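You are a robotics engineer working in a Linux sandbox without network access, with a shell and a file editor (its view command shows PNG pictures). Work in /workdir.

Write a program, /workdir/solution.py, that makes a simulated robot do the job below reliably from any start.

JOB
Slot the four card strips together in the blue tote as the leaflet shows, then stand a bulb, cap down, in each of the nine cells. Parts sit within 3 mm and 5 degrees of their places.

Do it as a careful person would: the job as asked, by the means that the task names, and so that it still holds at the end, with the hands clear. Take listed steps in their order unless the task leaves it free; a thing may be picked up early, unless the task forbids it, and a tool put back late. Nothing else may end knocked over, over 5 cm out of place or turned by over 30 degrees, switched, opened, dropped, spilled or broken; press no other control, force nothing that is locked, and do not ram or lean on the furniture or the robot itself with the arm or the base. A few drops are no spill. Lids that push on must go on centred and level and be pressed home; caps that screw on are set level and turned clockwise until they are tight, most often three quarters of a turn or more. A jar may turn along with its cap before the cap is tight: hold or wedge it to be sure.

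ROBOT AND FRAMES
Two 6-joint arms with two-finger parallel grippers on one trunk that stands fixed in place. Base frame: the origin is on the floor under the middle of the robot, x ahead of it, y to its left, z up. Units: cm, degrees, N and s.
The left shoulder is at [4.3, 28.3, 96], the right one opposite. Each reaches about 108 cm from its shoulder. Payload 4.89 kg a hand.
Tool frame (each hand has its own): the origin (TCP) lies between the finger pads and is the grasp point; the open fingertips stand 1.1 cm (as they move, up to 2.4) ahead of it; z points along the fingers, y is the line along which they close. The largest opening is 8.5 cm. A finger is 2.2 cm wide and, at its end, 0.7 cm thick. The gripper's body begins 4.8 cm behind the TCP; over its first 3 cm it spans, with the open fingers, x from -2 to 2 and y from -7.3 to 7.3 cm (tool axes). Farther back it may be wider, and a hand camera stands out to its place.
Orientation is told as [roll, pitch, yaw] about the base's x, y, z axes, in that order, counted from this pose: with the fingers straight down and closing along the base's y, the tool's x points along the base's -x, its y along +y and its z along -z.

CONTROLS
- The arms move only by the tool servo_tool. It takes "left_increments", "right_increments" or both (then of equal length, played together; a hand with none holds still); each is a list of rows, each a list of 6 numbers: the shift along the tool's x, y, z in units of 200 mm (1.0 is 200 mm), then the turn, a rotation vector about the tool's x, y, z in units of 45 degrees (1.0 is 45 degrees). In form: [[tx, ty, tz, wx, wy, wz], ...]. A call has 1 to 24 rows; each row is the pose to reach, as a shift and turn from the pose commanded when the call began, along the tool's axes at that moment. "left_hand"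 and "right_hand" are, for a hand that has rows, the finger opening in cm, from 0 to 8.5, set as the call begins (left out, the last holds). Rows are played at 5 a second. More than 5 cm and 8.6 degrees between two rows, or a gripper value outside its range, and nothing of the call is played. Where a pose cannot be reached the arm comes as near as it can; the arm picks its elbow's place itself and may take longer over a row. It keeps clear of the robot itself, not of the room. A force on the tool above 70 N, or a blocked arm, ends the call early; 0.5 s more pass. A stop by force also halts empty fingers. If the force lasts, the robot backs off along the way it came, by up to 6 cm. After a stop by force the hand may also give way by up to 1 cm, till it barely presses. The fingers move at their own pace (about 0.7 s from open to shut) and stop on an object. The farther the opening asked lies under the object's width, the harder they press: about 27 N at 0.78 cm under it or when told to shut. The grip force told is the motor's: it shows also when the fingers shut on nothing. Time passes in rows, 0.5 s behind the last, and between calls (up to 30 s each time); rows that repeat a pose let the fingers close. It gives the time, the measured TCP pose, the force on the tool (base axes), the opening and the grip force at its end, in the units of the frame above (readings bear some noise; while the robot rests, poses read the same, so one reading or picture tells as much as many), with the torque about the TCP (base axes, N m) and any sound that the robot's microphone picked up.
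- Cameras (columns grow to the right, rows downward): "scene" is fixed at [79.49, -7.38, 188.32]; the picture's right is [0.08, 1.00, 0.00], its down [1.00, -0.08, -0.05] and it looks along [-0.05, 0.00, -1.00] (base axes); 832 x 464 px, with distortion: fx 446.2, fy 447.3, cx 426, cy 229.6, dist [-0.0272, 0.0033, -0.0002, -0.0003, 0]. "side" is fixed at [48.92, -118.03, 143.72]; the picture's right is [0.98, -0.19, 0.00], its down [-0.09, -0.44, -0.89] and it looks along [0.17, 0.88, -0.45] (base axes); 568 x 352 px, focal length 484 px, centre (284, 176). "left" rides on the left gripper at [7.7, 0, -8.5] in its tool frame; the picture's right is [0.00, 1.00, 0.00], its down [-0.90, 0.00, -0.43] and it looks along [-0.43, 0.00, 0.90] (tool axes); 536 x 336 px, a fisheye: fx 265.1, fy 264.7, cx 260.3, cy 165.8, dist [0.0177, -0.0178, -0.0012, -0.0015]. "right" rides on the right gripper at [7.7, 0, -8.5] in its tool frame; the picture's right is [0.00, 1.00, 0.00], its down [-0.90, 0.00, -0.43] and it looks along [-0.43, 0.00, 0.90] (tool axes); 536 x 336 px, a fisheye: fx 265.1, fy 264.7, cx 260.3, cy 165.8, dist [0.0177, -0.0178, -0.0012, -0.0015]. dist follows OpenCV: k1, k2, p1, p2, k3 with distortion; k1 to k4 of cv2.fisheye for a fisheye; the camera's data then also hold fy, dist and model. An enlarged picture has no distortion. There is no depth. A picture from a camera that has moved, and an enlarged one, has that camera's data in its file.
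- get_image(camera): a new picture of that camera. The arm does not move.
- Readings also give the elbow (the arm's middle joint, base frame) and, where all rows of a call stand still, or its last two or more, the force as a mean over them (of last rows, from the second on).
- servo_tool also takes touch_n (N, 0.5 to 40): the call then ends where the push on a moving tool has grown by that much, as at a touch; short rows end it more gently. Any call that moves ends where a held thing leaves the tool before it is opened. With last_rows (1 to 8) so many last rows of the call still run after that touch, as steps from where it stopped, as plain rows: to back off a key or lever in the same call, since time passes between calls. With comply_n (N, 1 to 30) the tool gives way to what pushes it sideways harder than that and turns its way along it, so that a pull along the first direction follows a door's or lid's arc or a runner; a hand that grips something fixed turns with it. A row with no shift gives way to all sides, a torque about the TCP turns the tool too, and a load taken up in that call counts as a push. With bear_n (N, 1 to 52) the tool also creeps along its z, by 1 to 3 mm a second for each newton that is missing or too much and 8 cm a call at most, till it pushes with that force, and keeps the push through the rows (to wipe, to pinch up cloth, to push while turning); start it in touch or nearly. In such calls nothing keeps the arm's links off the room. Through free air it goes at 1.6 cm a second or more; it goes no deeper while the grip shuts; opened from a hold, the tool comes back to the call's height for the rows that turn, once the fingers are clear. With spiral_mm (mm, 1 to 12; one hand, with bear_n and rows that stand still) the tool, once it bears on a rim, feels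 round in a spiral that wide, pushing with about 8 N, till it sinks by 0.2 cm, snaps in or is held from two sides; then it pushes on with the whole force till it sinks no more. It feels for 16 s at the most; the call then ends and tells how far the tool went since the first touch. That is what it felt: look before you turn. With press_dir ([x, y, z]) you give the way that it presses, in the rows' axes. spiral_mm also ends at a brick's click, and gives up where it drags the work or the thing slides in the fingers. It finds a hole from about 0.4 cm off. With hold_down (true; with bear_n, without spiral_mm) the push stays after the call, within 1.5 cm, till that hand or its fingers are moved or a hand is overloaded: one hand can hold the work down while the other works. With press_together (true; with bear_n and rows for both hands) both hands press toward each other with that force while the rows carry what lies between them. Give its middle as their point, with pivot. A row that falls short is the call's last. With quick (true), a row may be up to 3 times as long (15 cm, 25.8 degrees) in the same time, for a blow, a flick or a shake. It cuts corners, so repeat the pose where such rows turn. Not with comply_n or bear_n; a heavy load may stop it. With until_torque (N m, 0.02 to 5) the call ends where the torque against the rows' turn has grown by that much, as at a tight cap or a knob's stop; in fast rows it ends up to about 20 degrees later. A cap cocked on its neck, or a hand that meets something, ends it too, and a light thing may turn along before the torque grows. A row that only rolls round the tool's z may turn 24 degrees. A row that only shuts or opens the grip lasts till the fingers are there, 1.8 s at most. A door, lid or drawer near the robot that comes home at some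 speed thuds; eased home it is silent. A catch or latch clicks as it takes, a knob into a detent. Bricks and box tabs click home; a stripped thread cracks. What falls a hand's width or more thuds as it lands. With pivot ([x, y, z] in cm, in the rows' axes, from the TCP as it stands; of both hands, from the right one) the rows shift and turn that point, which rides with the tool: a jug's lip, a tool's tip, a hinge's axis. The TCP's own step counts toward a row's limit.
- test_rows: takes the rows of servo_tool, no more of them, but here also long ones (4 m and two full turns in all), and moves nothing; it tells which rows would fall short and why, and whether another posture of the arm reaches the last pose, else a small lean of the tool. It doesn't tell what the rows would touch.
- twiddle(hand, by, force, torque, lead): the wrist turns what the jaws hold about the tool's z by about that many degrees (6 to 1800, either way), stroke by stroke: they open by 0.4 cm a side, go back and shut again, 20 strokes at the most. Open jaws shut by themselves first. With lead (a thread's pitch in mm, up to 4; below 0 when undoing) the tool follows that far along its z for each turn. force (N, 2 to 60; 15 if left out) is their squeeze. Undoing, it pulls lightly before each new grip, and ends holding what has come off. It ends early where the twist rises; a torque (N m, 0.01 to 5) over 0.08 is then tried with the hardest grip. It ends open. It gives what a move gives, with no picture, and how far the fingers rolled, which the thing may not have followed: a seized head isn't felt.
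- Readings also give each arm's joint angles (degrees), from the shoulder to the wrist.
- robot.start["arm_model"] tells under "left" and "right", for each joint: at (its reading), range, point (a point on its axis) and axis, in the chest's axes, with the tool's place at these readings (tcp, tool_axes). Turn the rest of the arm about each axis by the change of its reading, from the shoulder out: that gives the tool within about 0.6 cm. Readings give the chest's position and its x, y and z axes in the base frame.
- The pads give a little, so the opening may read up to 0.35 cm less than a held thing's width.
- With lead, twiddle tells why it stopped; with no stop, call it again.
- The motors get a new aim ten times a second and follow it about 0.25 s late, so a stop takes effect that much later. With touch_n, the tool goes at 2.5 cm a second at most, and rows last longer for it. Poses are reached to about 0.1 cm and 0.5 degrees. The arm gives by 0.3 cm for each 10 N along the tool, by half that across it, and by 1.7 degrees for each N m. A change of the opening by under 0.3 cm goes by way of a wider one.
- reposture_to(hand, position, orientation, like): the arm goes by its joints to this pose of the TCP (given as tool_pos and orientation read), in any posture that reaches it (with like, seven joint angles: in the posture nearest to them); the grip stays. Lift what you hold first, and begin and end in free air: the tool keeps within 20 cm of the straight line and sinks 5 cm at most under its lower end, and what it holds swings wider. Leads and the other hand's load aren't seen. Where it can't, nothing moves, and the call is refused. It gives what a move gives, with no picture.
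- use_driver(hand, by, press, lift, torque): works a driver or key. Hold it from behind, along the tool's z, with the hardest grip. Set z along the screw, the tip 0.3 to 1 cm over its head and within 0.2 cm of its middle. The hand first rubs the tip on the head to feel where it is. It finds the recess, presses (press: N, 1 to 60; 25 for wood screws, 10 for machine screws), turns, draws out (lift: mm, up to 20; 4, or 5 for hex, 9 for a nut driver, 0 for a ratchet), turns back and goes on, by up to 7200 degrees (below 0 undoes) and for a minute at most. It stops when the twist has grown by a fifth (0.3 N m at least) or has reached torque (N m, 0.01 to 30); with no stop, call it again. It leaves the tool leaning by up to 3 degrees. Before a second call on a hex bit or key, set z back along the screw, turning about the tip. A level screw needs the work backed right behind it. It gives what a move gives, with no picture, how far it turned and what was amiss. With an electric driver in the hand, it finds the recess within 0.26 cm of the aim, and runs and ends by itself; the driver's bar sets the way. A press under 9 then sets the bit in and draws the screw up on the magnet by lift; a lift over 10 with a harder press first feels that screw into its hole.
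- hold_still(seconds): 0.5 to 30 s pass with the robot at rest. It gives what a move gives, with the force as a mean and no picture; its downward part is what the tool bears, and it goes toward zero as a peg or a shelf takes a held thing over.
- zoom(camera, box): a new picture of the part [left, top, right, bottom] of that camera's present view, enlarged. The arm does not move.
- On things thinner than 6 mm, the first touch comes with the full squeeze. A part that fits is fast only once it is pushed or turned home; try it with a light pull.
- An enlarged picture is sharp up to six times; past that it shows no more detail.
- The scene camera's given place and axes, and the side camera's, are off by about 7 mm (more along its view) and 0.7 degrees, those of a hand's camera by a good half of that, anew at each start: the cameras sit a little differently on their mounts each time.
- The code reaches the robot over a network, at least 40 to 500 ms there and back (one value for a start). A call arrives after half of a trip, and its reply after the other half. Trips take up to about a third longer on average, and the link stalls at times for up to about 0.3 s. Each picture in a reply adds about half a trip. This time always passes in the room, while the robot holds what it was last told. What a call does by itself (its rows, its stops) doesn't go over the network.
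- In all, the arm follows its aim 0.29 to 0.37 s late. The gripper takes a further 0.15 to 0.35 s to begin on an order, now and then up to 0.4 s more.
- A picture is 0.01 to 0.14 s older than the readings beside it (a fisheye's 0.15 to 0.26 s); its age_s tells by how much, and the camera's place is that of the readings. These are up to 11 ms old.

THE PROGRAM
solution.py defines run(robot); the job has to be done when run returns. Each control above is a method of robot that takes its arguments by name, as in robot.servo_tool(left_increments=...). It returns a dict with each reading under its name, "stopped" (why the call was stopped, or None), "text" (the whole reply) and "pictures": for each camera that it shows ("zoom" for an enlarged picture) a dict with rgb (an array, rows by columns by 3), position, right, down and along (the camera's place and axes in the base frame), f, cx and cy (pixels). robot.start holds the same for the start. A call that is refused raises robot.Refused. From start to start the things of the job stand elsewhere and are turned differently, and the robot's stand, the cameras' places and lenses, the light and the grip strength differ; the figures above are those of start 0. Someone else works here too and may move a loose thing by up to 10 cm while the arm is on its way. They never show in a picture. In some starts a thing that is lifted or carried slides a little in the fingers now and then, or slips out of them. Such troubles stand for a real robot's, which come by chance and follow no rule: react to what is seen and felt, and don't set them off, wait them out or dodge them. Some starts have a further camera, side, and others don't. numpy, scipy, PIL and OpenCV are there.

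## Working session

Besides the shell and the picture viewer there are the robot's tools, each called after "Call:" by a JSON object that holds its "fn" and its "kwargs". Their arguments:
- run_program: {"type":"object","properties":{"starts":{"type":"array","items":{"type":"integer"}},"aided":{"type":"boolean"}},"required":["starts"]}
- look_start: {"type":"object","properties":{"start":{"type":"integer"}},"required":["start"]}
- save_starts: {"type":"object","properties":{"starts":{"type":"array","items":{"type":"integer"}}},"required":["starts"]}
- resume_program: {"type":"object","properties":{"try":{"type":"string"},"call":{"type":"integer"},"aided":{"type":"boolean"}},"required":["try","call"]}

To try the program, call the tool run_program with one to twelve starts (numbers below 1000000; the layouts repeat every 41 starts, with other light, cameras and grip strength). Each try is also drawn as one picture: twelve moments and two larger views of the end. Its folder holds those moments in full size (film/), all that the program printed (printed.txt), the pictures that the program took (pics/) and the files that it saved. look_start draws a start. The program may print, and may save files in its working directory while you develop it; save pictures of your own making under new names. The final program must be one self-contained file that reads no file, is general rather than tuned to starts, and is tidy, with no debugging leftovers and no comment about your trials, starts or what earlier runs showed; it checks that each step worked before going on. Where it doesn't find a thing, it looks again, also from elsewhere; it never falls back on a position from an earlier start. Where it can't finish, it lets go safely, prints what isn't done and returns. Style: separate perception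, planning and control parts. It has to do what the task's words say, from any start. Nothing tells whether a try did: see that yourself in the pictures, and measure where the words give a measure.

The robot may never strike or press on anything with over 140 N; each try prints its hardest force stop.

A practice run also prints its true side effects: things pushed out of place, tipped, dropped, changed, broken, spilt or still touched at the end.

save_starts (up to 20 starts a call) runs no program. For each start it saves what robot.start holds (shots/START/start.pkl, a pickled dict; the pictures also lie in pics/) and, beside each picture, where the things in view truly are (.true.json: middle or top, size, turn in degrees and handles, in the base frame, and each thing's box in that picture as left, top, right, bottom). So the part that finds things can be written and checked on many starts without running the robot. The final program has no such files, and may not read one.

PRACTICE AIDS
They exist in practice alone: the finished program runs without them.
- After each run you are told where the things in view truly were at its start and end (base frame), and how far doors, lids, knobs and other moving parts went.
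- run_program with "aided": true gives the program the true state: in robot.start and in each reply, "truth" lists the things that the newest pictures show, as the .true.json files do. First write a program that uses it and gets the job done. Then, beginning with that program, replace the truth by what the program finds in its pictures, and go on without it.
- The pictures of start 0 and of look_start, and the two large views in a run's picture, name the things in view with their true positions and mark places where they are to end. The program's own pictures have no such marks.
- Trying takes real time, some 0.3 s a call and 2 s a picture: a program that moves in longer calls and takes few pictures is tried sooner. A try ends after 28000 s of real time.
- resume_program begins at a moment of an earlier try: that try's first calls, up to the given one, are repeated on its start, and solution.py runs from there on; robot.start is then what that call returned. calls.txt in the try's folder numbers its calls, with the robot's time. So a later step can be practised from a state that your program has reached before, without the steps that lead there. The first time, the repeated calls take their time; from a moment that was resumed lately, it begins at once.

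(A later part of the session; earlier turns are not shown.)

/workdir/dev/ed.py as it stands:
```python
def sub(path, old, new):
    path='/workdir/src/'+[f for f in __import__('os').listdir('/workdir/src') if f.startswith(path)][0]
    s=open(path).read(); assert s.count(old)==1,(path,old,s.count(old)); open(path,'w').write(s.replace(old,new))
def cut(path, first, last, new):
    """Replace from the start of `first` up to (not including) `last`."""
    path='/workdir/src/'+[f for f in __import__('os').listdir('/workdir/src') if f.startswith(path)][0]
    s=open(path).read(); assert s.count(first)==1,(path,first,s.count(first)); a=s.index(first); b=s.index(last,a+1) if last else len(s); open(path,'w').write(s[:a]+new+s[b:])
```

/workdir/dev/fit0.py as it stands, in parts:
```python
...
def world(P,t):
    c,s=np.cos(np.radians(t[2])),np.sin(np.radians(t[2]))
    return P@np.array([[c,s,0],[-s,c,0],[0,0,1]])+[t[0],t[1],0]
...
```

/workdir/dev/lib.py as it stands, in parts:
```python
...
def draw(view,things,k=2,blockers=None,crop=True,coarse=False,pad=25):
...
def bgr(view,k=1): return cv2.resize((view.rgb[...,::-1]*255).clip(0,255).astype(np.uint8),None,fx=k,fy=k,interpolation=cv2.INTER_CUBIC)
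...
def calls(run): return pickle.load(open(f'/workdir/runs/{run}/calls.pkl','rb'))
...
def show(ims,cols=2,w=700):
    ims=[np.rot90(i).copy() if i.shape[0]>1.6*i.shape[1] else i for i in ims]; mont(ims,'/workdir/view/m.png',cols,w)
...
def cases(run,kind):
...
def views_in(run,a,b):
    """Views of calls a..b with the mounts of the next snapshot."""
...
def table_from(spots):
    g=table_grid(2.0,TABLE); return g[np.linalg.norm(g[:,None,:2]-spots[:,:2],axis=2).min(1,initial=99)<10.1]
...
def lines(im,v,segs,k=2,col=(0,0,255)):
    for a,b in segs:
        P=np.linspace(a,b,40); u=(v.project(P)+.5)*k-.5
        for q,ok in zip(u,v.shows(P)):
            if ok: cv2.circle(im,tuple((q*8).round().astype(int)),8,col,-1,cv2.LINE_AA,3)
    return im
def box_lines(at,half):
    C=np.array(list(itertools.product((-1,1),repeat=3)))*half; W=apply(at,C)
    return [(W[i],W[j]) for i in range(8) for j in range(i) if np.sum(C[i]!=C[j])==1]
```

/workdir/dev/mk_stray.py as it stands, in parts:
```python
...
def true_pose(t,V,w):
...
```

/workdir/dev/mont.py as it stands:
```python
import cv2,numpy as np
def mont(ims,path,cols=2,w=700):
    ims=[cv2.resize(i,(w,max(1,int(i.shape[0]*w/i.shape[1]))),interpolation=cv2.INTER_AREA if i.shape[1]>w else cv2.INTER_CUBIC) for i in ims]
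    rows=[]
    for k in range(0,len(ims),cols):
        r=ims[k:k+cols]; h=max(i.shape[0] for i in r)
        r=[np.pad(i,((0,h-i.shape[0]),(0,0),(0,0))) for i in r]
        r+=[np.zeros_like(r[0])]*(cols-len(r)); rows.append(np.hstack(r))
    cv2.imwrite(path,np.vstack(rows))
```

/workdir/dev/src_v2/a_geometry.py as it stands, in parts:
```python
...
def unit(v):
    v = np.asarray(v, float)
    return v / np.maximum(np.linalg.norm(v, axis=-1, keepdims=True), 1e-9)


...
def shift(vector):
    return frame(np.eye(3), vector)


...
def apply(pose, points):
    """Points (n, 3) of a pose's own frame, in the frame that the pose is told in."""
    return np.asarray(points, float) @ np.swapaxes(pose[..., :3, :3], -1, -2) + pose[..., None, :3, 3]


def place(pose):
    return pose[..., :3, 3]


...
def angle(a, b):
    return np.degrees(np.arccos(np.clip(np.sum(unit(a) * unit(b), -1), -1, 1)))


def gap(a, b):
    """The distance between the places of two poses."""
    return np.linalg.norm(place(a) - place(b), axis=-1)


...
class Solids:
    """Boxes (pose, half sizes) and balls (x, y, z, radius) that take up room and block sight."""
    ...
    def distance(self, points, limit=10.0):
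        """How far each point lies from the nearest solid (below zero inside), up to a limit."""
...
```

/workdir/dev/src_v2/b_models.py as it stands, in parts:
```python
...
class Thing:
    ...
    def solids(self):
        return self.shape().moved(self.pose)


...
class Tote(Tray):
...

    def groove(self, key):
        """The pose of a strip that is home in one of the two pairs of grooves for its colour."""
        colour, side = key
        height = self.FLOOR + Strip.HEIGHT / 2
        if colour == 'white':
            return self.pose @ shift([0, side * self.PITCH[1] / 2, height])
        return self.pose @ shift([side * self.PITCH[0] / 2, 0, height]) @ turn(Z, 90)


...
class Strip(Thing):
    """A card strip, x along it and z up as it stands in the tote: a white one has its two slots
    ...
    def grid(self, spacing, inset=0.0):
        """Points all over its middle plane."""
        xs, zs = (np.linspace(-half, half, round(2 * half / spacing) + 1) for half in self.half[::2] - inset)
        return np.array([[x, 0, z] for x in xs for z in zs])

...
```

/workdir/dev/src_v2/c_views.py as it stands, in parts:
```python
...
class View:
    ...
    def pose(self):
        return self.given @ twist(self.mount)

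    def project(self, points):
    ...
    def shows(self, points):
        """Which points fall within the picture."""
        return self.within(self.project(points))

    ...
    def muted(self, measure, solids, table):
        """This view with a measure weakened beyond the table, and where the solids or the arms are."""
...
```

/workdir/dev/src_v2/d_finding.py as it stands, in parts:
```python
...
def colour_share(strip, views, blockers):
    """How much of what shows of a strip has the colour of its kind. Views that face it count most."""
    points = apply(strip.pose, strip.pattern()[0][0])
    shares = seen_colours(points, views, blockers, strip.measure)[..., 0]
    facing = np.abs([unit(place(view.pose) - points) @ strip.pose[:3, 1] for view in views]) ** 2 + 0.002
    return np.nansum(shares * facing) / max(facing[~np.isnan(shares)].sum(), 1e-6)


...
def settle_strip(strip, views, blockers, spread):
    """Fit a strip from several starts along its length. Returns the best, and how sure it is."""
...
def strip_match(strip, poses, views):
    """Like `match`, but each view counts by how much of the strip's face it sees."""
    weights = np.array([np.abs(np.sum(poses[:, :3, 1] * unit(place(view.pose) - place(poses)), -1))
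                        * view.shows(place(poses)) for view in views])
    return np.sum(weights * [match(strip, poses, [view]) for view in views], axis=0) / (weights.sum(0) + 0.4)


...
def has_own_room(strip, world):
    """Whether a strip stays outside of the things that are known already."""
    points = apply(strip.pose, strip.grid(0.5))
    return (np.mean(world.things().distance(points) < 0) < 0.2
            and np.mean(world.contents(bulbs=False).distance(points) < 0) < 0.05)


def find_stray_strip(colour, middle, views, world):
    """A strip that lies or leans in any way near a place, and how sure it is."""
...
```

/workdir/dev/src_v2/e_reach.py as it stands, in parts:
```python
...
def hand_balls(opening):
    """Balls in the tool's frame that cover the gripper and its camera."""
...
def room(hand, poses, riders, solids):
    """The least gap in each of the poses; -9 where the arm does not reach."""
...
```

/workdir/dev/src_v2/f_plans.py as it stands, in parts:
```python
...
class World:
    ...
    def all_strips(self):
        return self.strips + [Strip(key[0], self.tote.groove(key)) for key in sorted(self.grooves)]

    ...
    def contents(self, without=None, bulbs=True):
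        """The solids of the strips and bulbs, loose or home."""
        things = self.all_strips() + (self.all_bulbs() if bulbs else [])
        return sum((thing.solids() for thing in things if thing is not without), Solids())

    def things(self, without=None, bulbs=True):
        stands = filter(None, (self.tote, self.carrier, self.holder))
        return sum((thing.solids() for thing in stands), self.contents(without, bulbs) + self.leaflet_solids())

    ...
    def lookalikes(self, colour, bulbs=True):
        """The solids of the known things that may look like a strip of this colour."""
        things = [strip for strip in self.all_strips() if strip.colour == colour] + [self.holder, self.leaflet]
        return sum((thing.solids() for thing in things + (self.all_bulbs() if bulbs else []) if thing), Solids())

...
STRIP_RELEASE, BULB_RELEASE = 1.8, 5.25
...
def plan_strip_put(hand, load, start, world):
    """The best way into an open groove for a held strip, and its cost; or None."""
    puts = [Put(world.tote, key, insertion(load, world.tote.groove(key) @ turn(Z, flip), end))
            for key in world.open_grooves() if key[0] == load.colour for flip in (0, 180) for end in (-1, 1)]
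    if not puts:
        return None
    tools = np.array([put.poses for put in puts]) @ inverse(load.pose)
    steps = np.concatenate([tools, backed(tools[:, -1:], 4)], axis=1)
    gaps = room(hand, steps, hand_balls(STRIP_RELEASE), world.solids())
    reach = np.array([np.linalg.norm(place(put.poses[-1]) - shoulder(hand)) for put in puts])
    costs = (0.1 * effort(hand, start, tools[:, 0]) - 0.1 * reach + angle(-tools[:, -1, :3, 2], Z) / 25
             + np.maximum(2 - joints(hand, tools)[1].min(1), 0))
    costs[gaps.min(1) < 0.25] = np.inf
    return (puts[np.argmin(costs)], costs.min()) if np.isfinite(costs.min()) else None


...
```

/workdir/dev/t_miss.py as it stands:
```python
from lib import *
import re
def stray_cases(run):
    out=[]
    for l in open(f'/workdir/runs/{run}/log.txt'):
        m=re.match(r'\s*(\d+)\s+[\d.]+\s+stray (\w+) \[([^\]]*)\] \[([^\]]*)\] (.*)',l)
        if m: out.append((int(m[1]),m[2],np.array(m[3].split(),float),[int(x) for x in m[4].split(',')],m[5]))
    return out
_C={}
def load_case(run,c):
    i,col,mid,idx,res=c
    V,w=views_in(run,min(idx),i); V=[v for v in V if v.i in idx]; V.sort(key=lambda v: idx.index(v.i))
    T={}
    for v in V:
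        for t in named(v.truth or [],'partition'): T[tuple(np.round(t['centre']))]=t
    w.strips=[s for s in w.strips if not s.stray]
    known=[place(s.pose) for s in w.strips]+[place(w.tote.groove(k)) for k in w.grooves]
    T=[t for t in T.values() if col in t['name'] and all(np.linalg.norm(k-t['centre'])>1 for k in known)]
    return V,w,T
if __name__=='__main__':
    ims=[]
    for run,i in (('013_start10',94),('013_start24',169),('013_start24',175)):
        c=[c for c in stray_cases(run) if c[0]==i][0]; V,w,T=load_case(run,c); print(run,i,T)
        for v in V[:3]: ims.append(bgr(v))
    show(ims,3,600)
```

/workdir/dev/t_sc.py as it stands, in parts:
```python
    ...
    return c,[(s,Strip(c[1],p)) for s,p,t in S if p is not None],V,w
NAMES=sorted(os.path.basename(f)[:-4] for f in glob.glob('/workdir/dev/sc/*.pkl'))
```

```bash
cd /workdir/dev; cat > mk2.py <<'E'
"""Cache the stray searches that had the true strip in range (at most two for each true pose), and some that had none."""
from mk_stray import *
import lib
from multiprocessing import Pool
os.makedirs('s2',exist_ok=True)
def one(run):
    if not os.path.exists(f'/workdir/runs/{run}/cases.pkl'): return
    log=pickle.load(open(f'/workdir/runs/{run}/calls.pkl','rb')); lib.calls=lambda r: log; seen=collections.Counter()
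    for n,c in enumerate(stray_cases(run)):
        if any(f.startswith(f'{run}_{c[0]}.') for f in os.listdir('s2')): continue
        try: V,w,T=load_case(run,c)
        except Exception as e: print(run,c[0],e); continue
        T=[t for t in T if np.linalg.norm((np.array(t['centre'])-c[2])[:2])<15 and t['centre'][2]>70]
        key=tuple(tuple(np.round(np.array(t['centre'])/2)) for t in T); seen[key]+=1
        if seen[key]>(2 if T else 1): continue
        own=w.solids(); w2=copy.copy(w); w2.strips=[]
        S=[true_pose(t,V,w2) for t in T]
        for v in V: v.rgb=v.rgb.astype(np.float16); v.measures={}
        pickle.dump((c,[(s,x.pose if x else None,t) for (s,x),t in zip(S,T)],V,w),open(f's2/{run}_{c[0]}.pkl','wb'))
if __name__=='__main__':
    with Pool(2) as p: p.map(one,[os.path.basename(r) for q in sys.argv[1:] for r in sorted(glob.glob(f'/workdir/runs/{q}*'))],1)
E
OMP_NUM_THREADS=1 python3 mk2.py 015_start17 017 018 021_start90 026; ls s2 | cut -d_ -f1 | uniq -c; du -sh s2; df -h /workdir | tail -1
```

```text
      4 017
     39 026
265M	s2
/dev/vda        252G   12G   70G  15% /
```

```bash
cd /workdir/dev; cat > t_s2.py <<'E'
"""find_stray_strip on the cached searches: t_s2.py [prefix...]"""
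from lib import *
import __main__,lib
from multiprocessing import Pool
for k in ('View','World','Solids','Strip','Tote','Carrier','Holder','Leaflet','Bulb'): setattr(__main__,k,getattr(lib,k))
def load(f):
    c,S,V,w=pickle.load(open(f,'rb'))
    for v in V: v.rgb=v.rgb.astype(np.float32); v.measures={}
    w.table=table_from(w.spots); w.strips=[Strip(s.colour,s.pose) for s in w.strips]
    return c,[(s,Strip(c[1],p,True)) for s,p,t in S if p is not None],V,w
def err(a,b):
    C=np.array(list(itertools.product((-1,1),(0,),(-1,1))))*a.half; A,B=apply(a.pose,C),apply(b.pose,C)
    return np.linalg.norm(A[:,None]-B,axis=2).min(1).max(), a.pose[:3,2]@b.pose[:3,2]<0
def one(f):
    c,S,V,w=load(f); t=time.time(); s,sure=find_stray_strip(c[1],c[2],V,w); name=os.path.basename(f)[:-4].replace('_start','_')
    if not S: return name,('FALSE' if sure>.55 else 'none'),sure,0,time.time()-t
    e,flip=min(err(s,x) for _,x in S) if s else (99,0)
    return name,('MISS' if sure<=.55 else 'WRONG' if e>.7 else 'flip' if flip else 'ok'),sure,e,time.time()-t
FILES=sorted(glob.glob('/workdir/dev/s2/*.pkl')+glob.glob('/workdir/dev/sc/*.pkl'),key=os.path.basename)
if __name__=='__main__':
    F=[f for f in FILES if not sys.argv[1:] or any(os.path.basename(f).startswith(p) for p in sys.argv[1:])]
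    with Pool(2) as p: R=p.map(one,F,1)
    print(collections.Counter(r[1] for r in R),'%.0fs each'%np.mean([r[4] for r in R]))
    print('; '.join(f'{n} {k} {s:.2f} e{e:.1f}' for n,k,s,e,t in R if k not in('ok','none')))
    print('ok sureness',np.percentile([r[2] for r in R if r[1]=='ok'],[0,10,25,50]),'none',np.percentile([r[2] for r in R if r[1]=='none'] or [0],[50,90,100]))
    pickle.dump(R,open('s2_last.pkl','wb'))
E
OMP_NUM_THREADS=1 timeout 570 python3 t_s2.py 017 026
```

```text
Counter({'ok': 26, 'MISS': 9, 'none': 4, 'FALSE': 3, 'WRONG': 1}) 18s each
026_143_105 MISS 0.29 e5.8; 026_143_120 MISS 0.26 e2.4; 026_144_173 MISS 0.54 e1.2; 026_144_179 WRONG 0.57 e6.5; 026_144_54 FALSE 0.93 e0.0; 026_146_278 FALSE 0.99 e0.0; 026_148_101 MISS 0.00 e99.0; 026_148_109 FALSE 0.56 e0.0; 026_148_122 MISS 0.42 e4.3; 026_149_105 MISS 0.45 e3.1; 026_149_111 MISS 0.34 e5.3; 026_149_140 MISS 0.53 e8.2; 026_149_146 MISS 0.49 e3.8
ok sureness [0.7  0.79 0.84 0.9 ] none [0.19 0.21 0.22]
```

```bash
cd /workdir/dev; cat > t_dbg.py <<'E'
from t_s2 import *
ims=[]
for n in sys.argv[1:]:
    c,S,V,w=load([f for f in FILES if n in f][0]); s=S[0][1]; fixed=w.solids()
    masked=[v.muted(s.measure,w.lookalikes(s.colour),w.table) for v in V]; P=apply(s.pose,s.grid(.5))
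    bare=copy.copy(w); bare.strips=[]
    a,sa=settle_strip(s,V,fixed,[1.5,1,1,10,4,4]); b,sb=settle_strip(s,V,bare.solids(),[1.5,1,1,10,4,4])
    print(n,s.colour,'truefit %.2f'%S[0][0],'match %.2f'%strip_match(s,s.pose[None],masked)[0],'unmasked %.2f'%strip_match(s,s.pose[None],V)[0],'inside %.2f %.2f'%(np.mean(w.things().distance(P)<0),np.mean(w.contents(bulbs=False).distance(P)<0)),'settle %.2f e%.1f | bare %.2f e%.1f'%(sa,err(a,s)[0],sb,err(b,s)[0]),'share %.2f'%colour_share(s,V,fixed))
    for v in V[:3]: ims.append(lines(draw(v,[s],2,fixed,crop=False),v,[l for t in w.strips for l in box_lines(*t.solids().boxes[0])],2,(255,0,0)))
show(ims,3,620)
E
python3 t_dbg.py 143_105 144_173 148_101 149_105 149_140
```

```text
143_105 white truefit 0.84 match 0.58 unmasked 0.65 inside 0.08 0.08 settle 0.83 e0.0 | bare 0.84 e0.0 share 1.00
144_173 brown truefit 0.87 match 0.43 unmasked 0.61 inside 0.07 0.07 settle 0.87 e0.0 | bare 0.87 e0.0 share 1.00
148_101 white truefit 0.85 match 0.55 unmasked 0.60 inside 0.10 0.10 settle 0.85 e0.0 | bare 0.85 e0.0 share 1.00
149_105 white truefit 0.89 match 0.59 unmasked 0.74 inside 0.08 0.07 settle 0.89 e0.0 | bare 0.89 e0.0 share 1.00
149_140 white truefit 0.85 match 0.61 unmasked 0.78 inside 0.06 0.06 settle 0.85 e0.1 | bare 0.85 e0.1 share 1.00
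```

View /workdir/view/m.png

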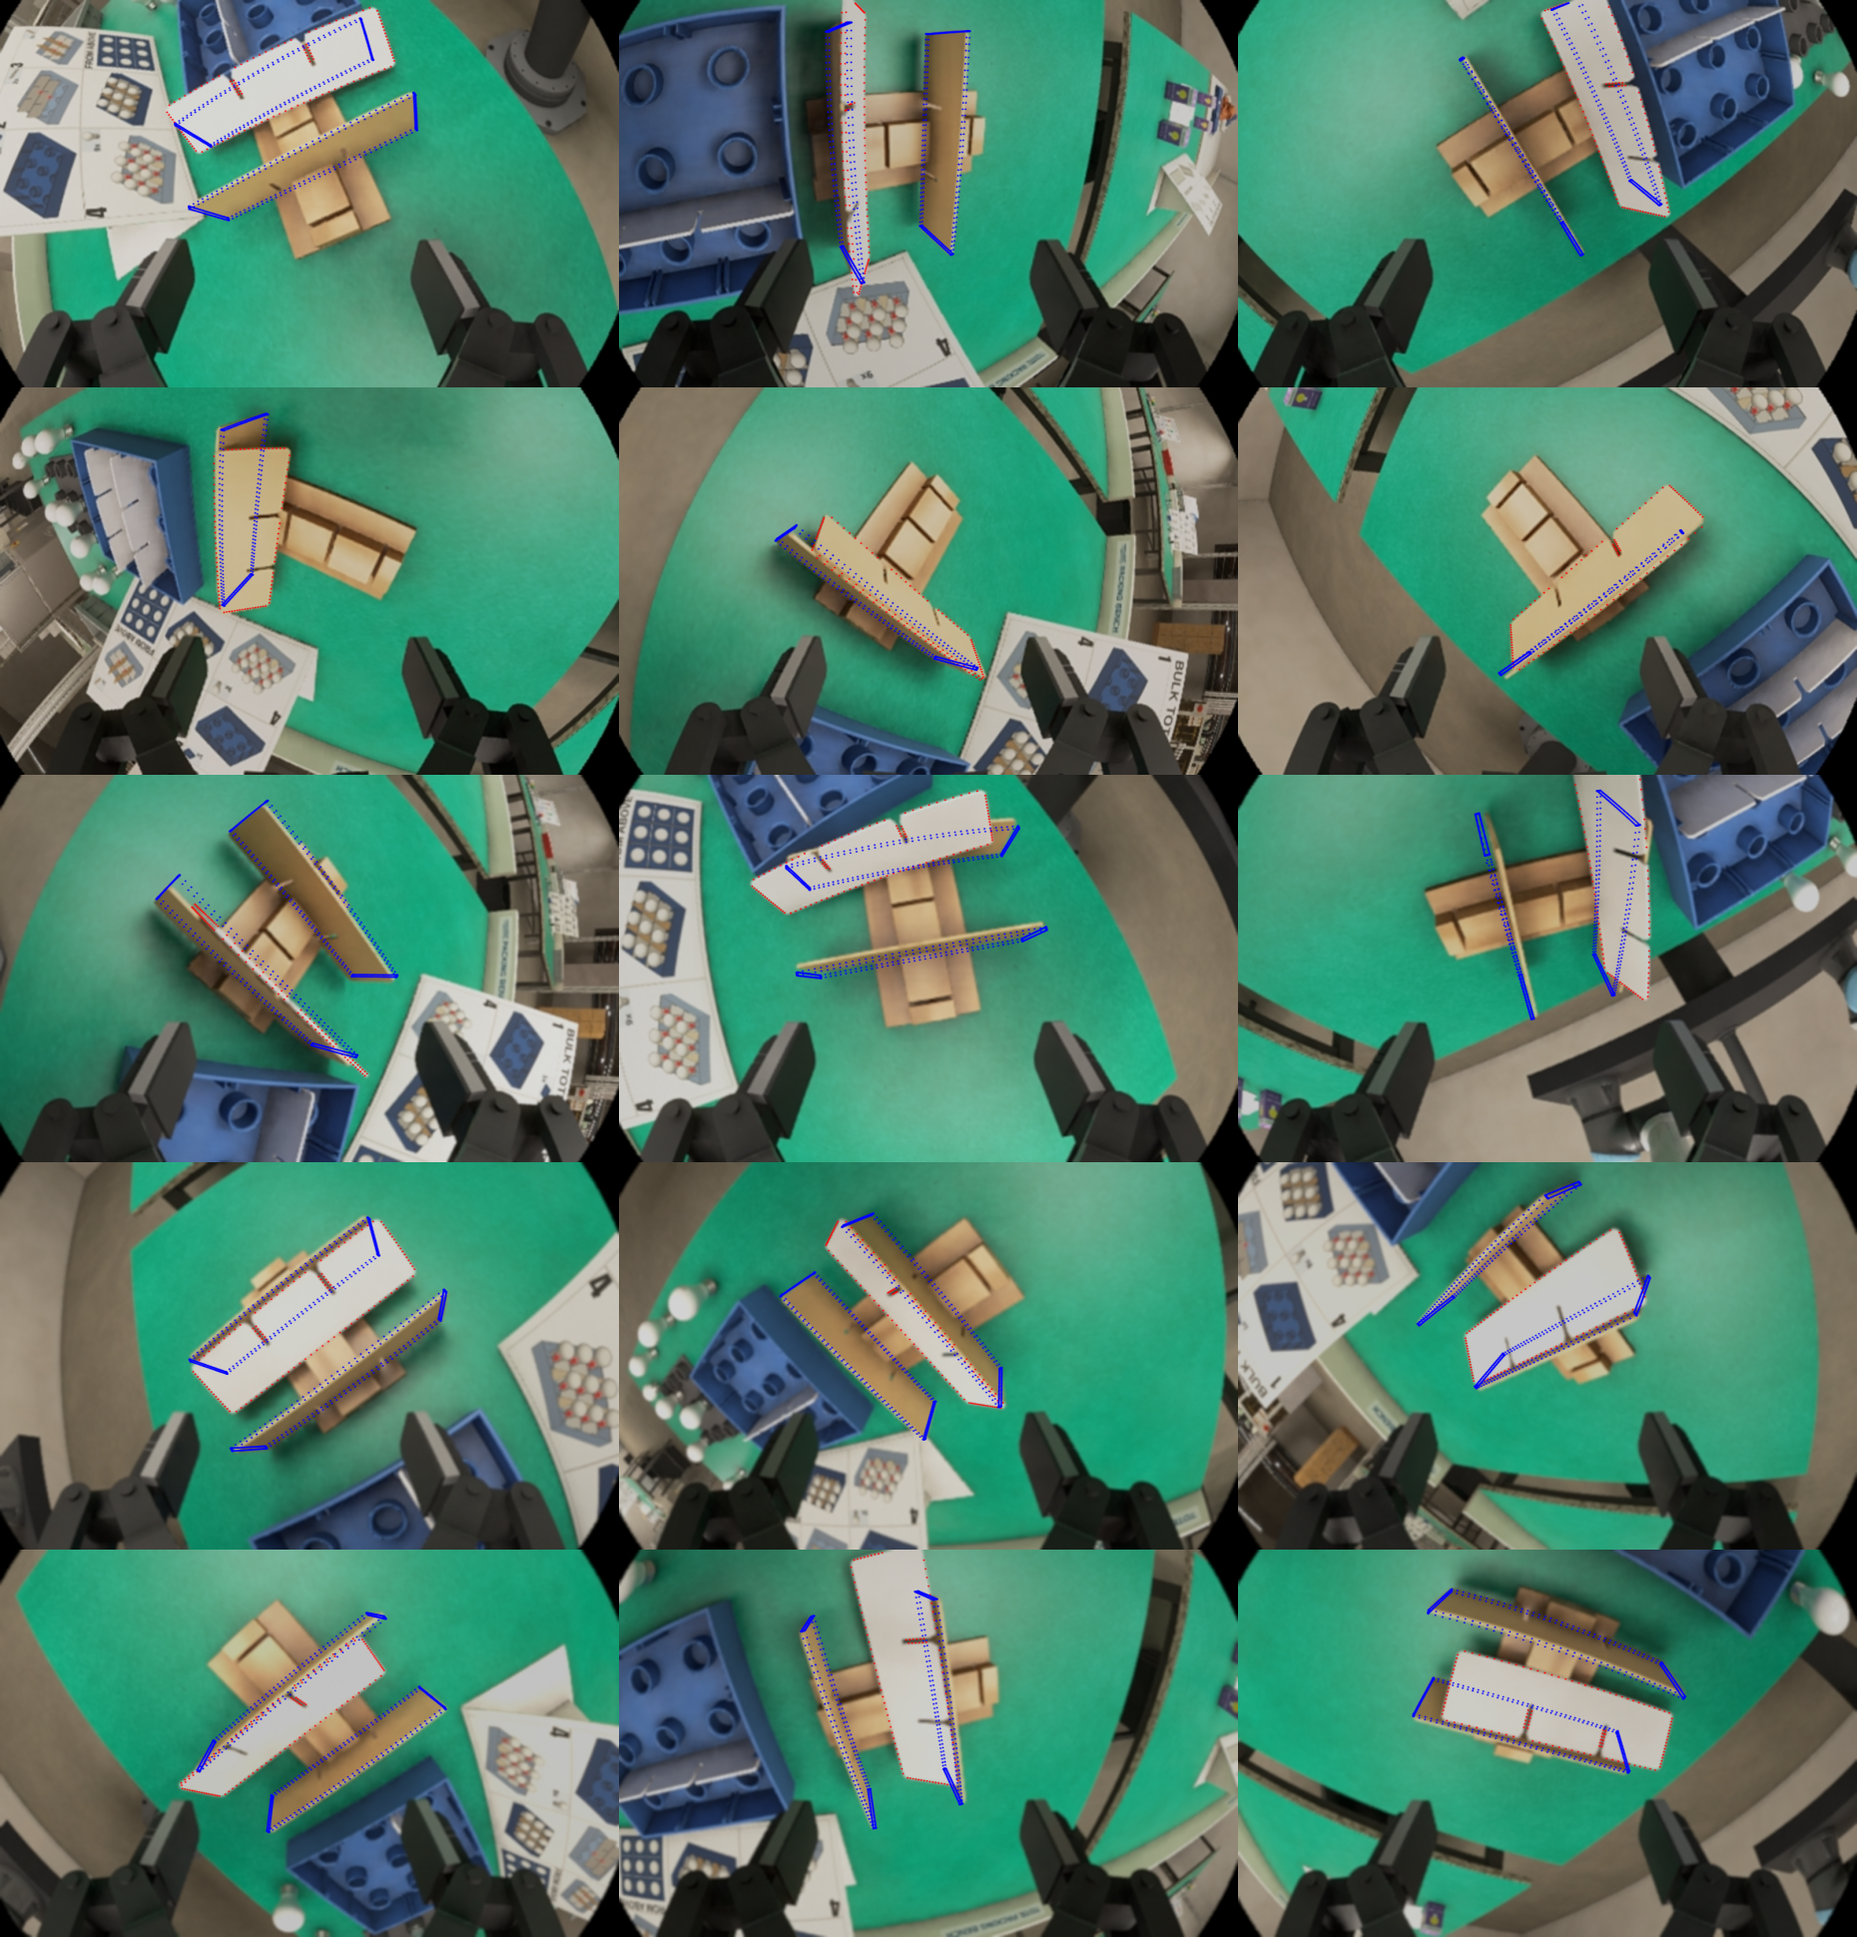

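```bash
cd /workdir/dev; python3 - <<'E'
from lib import *
V,w=views_in('026_start148',1,23); ims=[]
def ribs(t,d,h):
    return [(t.groove(k)@shift([e*(Strip(k[0],None).half[0]+.13-d/2),0,(5.6-0.4)/2-3.3]),np.array([d/2,h,2.6])) for k in t.GROOVES for e in (-1,1)]
for v in V[1:7:2]:
    k=4; im=lines(bgr(v,k),v,[l for b in ribs(w.tote,.8,.5) for l in box_lines(*b)],k)
    raw=bgr(v,k); B=[b for b in ribs(w.tote,.8,.5) if v.shows(place(b[0]))]; B.sort(key=lambda b:(place(v.pose)-place(b[0]))@unit((place(b[0]-w.tote.pose))*[1,1,0]))
    u=(v.project(place(B[0][0]))*k).astype(int); x,y=np.clip(u-130,0,None); ims+=[raw[y:y+260,x:x+260],im[y:y+260,x:x+260]]
show(ims,6,260)
E
```

```text
(no output)
```

View /workdir/view/m.png

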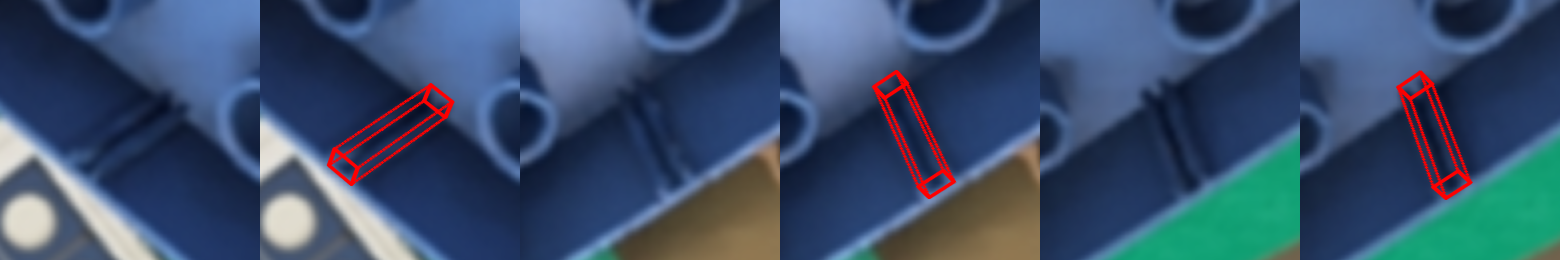

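```bash
cd /workdir/dev; python3 - <<'E'
from ed import *
sub('b_','''    def groove(self, key):''','''    def ribs(self):
        """The pairs of ribs on its walls that make the grooves."""
        return Solids([(self.groove(key) @ shift([end * (Strip.KINDS[key[0]][0] / 2 - 0.27), 0, -0.7]),
                        np.array([0.4, 0.5, 2.6])) for key in self.GROOVES for end in (-1, 1)])

    def groove(self, key):''')
sub('f_',"gaps = room(hand, steps, hand_balls(STRIP_RELEASE), world.solids())","gaps = room(hand, steps, hand_balls(STRIP_RELEASE), world.solids() + world.tote.ribs())")
sub('d_',"distance(points) < 0) < 0.05)","distance(points) < 0) < 0.16)")
sub('d_','"""Whether a strip stays outside of the things that are known already."""','"""Whether a strip stays outside of the known things, but for what it may have pushed them aside by."""')
E
OMP_NUM_THREADS=1 nohup python3 t_s2.py > s2.out 2>&1 &
sleep 575; cat s2.out
```

```text
(no output)
```

```bash
cd /workdir/dev; for i in $(seq 57); do [ -s s2.out ] && grep -q "ok sure" s2.out && break; sleep 10; done; cat s2.out
```

```text
Counter({'ok': 67, 'none': 33, 'FALSE': 12, 'MISS': 3, 'flip': 3}) 17s each
013_0_145 FALSE 0.97 e0.0; 013_0_195 FALSE 0.97 e0.0; 013_0_98 FALSE 0.81 e0.0; 013_10_296 FALSE 0.81 e0.0; 013_10_346 MISS 0.49 e1.0; 013_1_263 MISS 0.48 e0.2; 013_24_214 FALSE 0.67 e0.0; 013_33_111 MISS 0.47 e2.0; 013_33_240 FALSE 0.77 e0.0; 013_36_268 flip 0.95 e0.2; 013_36_282 flip 0.95 e0.1; 013_36_297 flip 0.95 e0.2; 014_26_141 FALSE 0.69 e0.0; 014_26_162 FALSE 0.88 e0.0; 014_26_183 FALSE 0.88 e0.0; 026_144_54 FALSE 0.93 e0.0; 026_146_278 FALSE 0.99 e0.0; 026_148_109 FALSE 0.56 e0.0
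ok sureness [0.7  0.79 0.85 0.91] none [0.2  0.43 0.5 ]
```

```bash
cd /workdir/dev; cat > t_false.py <<'E'
from t_s2 import *
def two(n):
    f=[f for f in FILES if os.path.basename(f)[:-4].replace('_start','_')==n][0]
    raw=pickle.load(open(f,'rb'))[1]; c,S,V,w=load(f); s,sure=find_stray_strip(c[1],c[2],V,w); P=apply(s.pose,s.grid(.5))
    near=[round(float(gap(k.pose,s.pose)),1) for k in w.all_strips() if k.colour==s.colour]
    txt=f"{n} {s.colour} {sure:.2f} at {place(s.pose).round(1)} tilt {angle(s.pose[:3,2],Z):.0f} inside {np.mean(w.things().distance(P)<0):.2f} {np.mean(w.contents(bulbs=False).distance(P)<0):.2f} known {near} truth {[(t['centre'],t.get('tilt')) for _,_,t in raw]}"
    v=min(V,key=lambda v:np.linalg.norm(place(v.pose)-place(s.pose))+99*(not v.shows(place(s.pose))))
    im=draw(v,[s],2,w.solids()); im=im if im.size else bgr(v); cv2.putText(im,n,(5,20),0,.7,(0,255,255),2); return txt,im
if __name__=='__main__':
    with Pool(2) as p: R=p.map(two,sys.argv[1:],1)
    print('\n'.join(r[0] for r in R)); show([r[1] for r in R],4,400)
E
OMP_NUM_THREADS=1 python3 t_false.py 013_0_145 013_0_195 013_0_98 013_10_296 013_24_214 013_33_240 014_26_141 014_26_162 014_26_183 026_144_54 026_146_278 026_148_109
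```

```text
013_0_145 brown 0.97 at [76.8 15.3 79.2] tilt 95 inside 0.00 0.00 known [11.3] truth []
013_0_195 brown 0.97 at [76.8 15.3 79.2] tilt 95 inside 0.00 0.00 known [15.3] truth []
013_0_98 white 0.81 at [77.5 16.1 77.2] tilt 16 inside 0.00 0.00 known [18.6] truth []
013_10_296 brown 0.81 at [76.7 16.1 83.5] tilt 7 inside 0.00 0.00 known [15.3] truth []
013_24_214 brown 0.67 at [87.3 32.5 81.7] tilt 86 inside 0.00 0.00 known [] truth []
013_33_240 white 0.77 at [69.7 17.1 77. ] tilt 177 inside 0.00 0.00 known [23.4] truth []
014_26_141 brown 0.69 at [87.5 35.4 78.2] tilt 13 inside 0.06 0.00 known [1.1] truth []
014_26_162 brown 0.88 at [87.4 36.2 78.1] tilt 0 inside 0.07 0.00 known [0.3] truth []
014_26_183 brown 0.88 at [87.3 36.2 78.1] tilt 0 inside 0.07 0.00 known [0.3] truth []
026_144_54 white 0.93 at [83.4 13.6 80.8] tilt 88 inside 0.00 0.00 known [13.7] truth []
026_146_278 brown 0.99 at [95.8 31.7 74.2] tilt 90 inside 0.00 0.00 known [37.7] truth []
026_148_109 white 0.56 at [111.8 -46.7  82.8] tilt 93 inside 0.00 0.00 known [62.3] truth []
```

View /workdir/view/m.png

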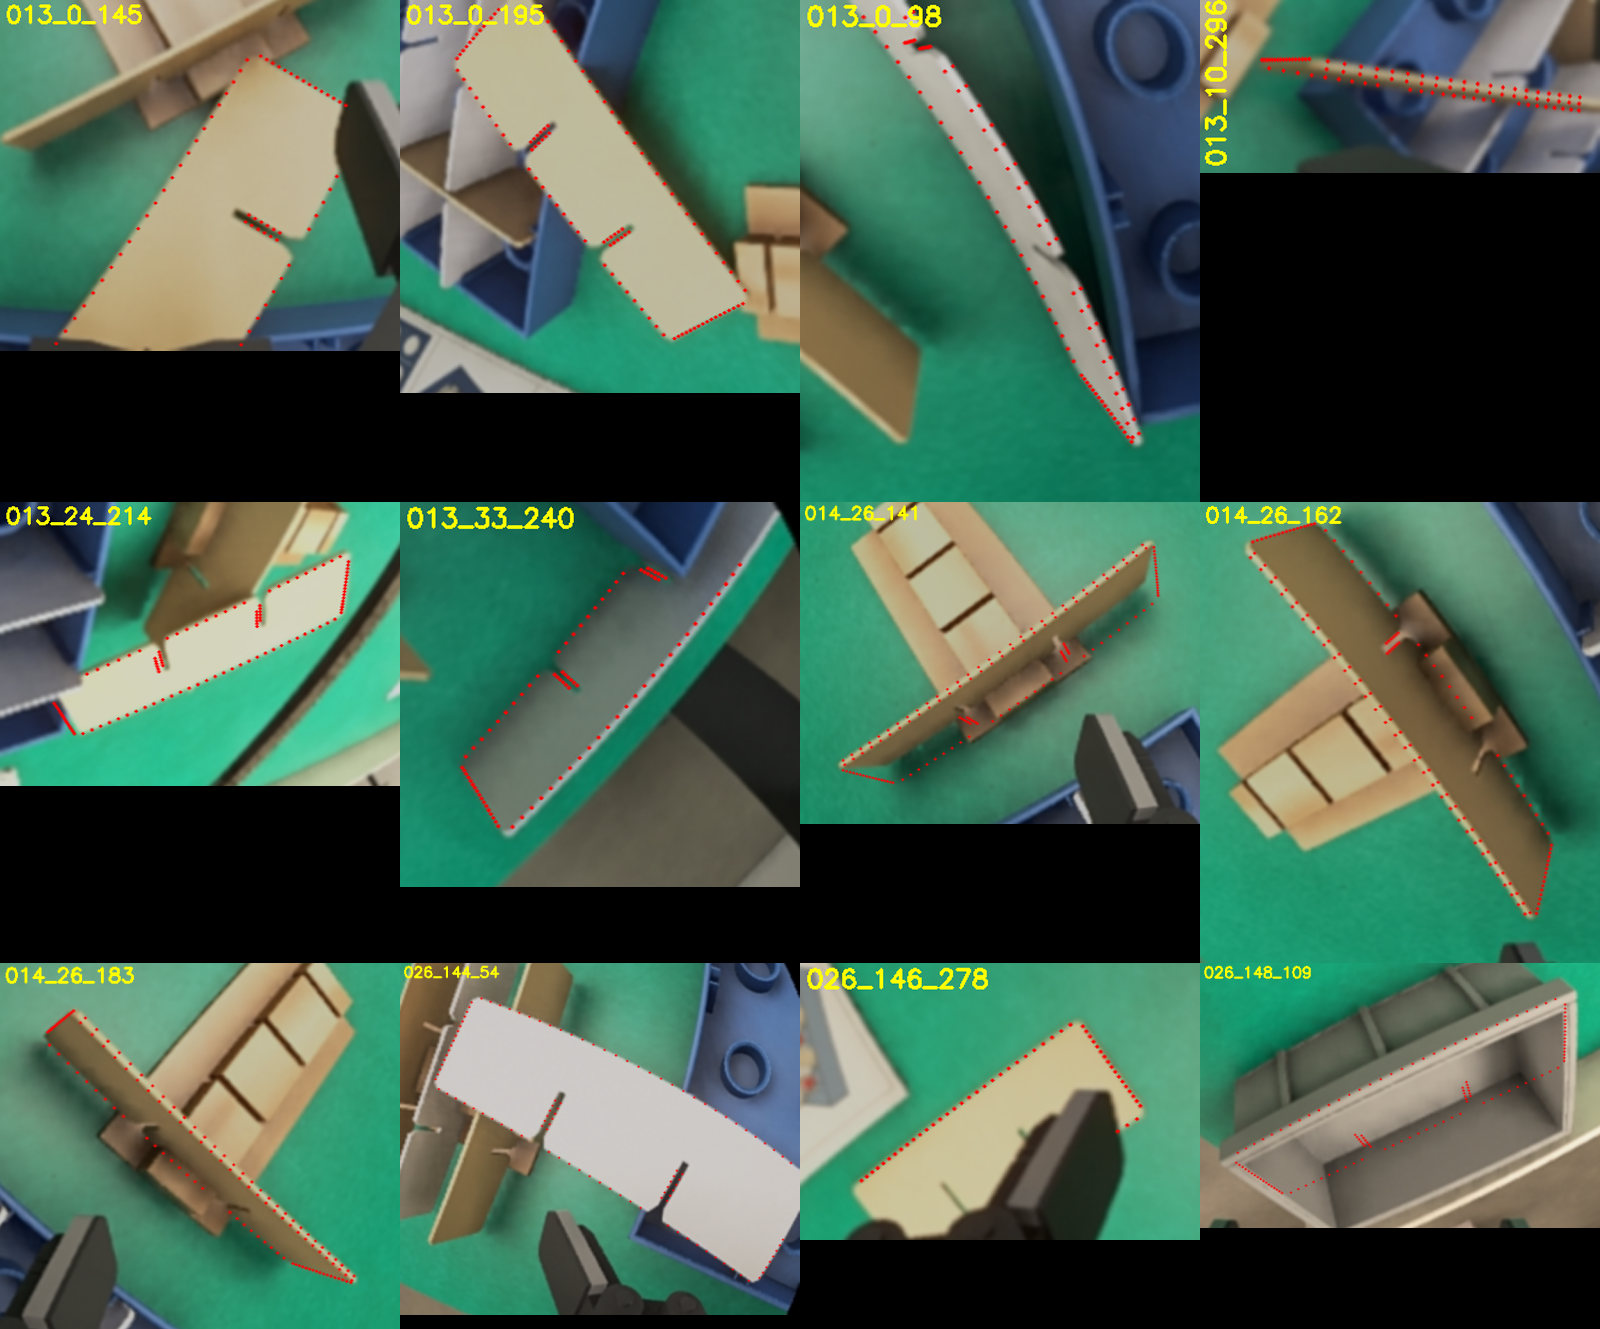

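```bash
cd /workdir; wc -l src/*.py; cat build.sh; cat src/h_survey.py
```

```text
   177 src/a_geometry.py
   374 src/b_models.py
   179 src/c_views.py
   431 src/d_finding.py
   238 src/e_reach.py
   447 src/f_plans.py
   223 src/g_control.py
   132 src/h_survey.py
   196 src/i_handling.py
   116 src/j_job.py
  2513 total
#!/bin/bash
cd /workdir; cat src/*.py "$@" > solution.py; python3 -c "compile(open('solution.py').read(),'s','exec')" && wc -l solution.py
# ======================================================================================
# Control: looking for the things
# ======================================================================================

class Scout:
    """Takes the pictures that keep the world up to date."""

    def __init__(self, rig):
        self.rig, self.world = rig, rig.world
        self.calibrated = False

    def views_of(self, target, distance, count, steep=50):
        """Pictures of a place from the free hand nearest to it, or else from above."""
        views = []
        for arm in sorted(self.rig.arms.values(), key=lambda arm: np.linalg.norm(target - shoulder(arm.hand))):
            if arm.load is None and len(views) < count:
                views += self.rig.look_around(arm, target, distance, count - len(views), steep)
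        return views or [self.rig.look('scene')]

    def sweep(self):
        """Pictures of the whole table from the hands."""
        return [view for y in (40, 12, -12, -40) for view in self.views_of(np.array([80, y, TABLE]), 45, 1, 65)]

    def survey(self):
        """Find everything anew."""
        world, rig = self.world, self.rig
        world.surveyed = False
        for arm in rig.arms.values():
            rig.park(arm)
        scene = rig.look('scene')
        world.leaflet = find_again(Leaflet, world.leaflet, [scene])
        tote_views = self.locate_tote(scene)
        loaded = any(arm.load for arm in rig.arms.values())
        for arm in rig.arms.values():
            arm.heard_fall = loaded
        if not loaded:
            self.locate_stands(scene)
            self.locate_strips(scene, tote_views)
            self.locate_bulbs(scene, tote_views)
        world.surveyed = True

    def locate_tote(self, scene):
        """Find the tote exactly. Returns the close pictures of it."""
        world = self.world
        contents = world.contents() + self.rig.loads()
        for attempt in range(3):
            if attempt or world.tote is None:
                found = find_tote(self.sweep() if attempt == 2 else [self.rig.look('scene') if attempt else scene])
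                if found is None:
                    continue
                world.move_tote(found)
                contents = world.contents() + self.rig.loads()
            middle = place(world.tote.pose) + 3 * Z
            if not self.calibrated:
                views = [view for arm in self.rig.arms.values() for view in self.rig.look_around(arm, middle, 30, 3)]
                self.calibrated = calibrate(world.tote, views, scene, self.rig.mounts)
                if self.calibrated:
                    return views
            else:
                views = self.views_of(middle, 30, 2, 55)
                if fit(world.tote, views, flat(2, 4), (1.5, 0.8, 0.4, 0.2, 0.12), contents) > 0.55:
                    return views
        raise Setback('the tote was not found')

    def locate_stands(self, scene):
        world = self.world
        world.leaflet = find_again(Leaflet, world.leaflet, [scene])
        world.carrier = find_again(Carrier, world.carrier, [scene])
        world.table, world.spots = find_table(scene)

    def locate_strips(self, scene, tote_views):
        """Find each strip: home, in the holder, or astray."""
        world = self.world
        world.strips = [strip for strip in world.strips if not strip.stray]
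        for key in Tote.GROOVES:
            if key not in world.grooves and is_home(Strip(key[0], world.tote.groove(key)), tote_views, world.solids()):
                world.grooves.add(key)
        if not world.open_grooves():
            return
        holder_views = self.search_holder(scene)
        for colour in list(world.missing_strips().elements()):
            self.search_stray(colour, scene, holder_views)

    def search_holder(self, scene):
        """Find the holder and the strips that stand in it. Returns the close pictures of it."""
        world = self.world
        rough = find_holder([scene]) or world.holder or find_holder(self.sweep())
        if rough is None:
            return []
        views = self.views_of(place(rough.pose) + 4 * Z, 30, 4, 45)
        if world.holder is None or not still_there(world.holder, views, world.contents()):
            world.holder, world.strips = align_holder(find_holder(views) or rough, views), []
        world.strips += find_racked_strips(views + [scene], world)
        return views

    def search_stray(self, colour, scene, holder_views):
        """Look for a strip at the holder, wherever its colour shows, and at the tote."""
        world = self.world
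        places = [(place(world.holder.pose), holder_views)] if world.holder else []
        places += [(middle, []) for middle in stray_patches(colour, scene, world) + [place(world.tote.pose)]]
        best, most = [], 0.55
        for middle, views in places:
            if most < 0.78:
                views = views or self.views_of(middle + 2 * Z, 32, 3, 40)
                strip, sureness = find_stray_strip(colour, middle, views + [scene], world)
                if sureness > most:
                    best, most = [strip], sureness
        world.strips += best

    def locate_bulbs(self, scene, tote_views):
        world = self.world
        views = [scene]
        middle = place((world.carrier or world.tote).pose) + 3 * Z
        views += self.views_of(middle, 48, 2, 55)
        if world.carrier:
            fit(world.carrier, views, flat(1, 3), (1.0, 0.5, 0.3, 0.2))
        world.sort_bulbs(find_bulbs(views + tote_views[-2:], world))
        if len(world.bulbs) + len(world.cells) < len(Tote.CELLS):
            views += self.sweep()
            world.sort_bulbs(find_bulbs(views + tote_views[-2:], world))

    def look_closer(self, bulb):
        """Find the bulbs around one of them anew, from near by."""
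        middle = place(bulb.pose)
        views = self.views_of(middle, 24, 4 if self.world.tote.covers(middle) else 2, 45)
        found = find_bulbs(views, self.world, middle[:2] - 9, middle[:2] + 9)
        near = [one for one in found if gap(one.pose, bulb.pose) < 3]
        if not near:
            raise Setback('a bulb is not where it seemed to be')
        bulb.pose, bulb.sure = near[0].pose, True
```

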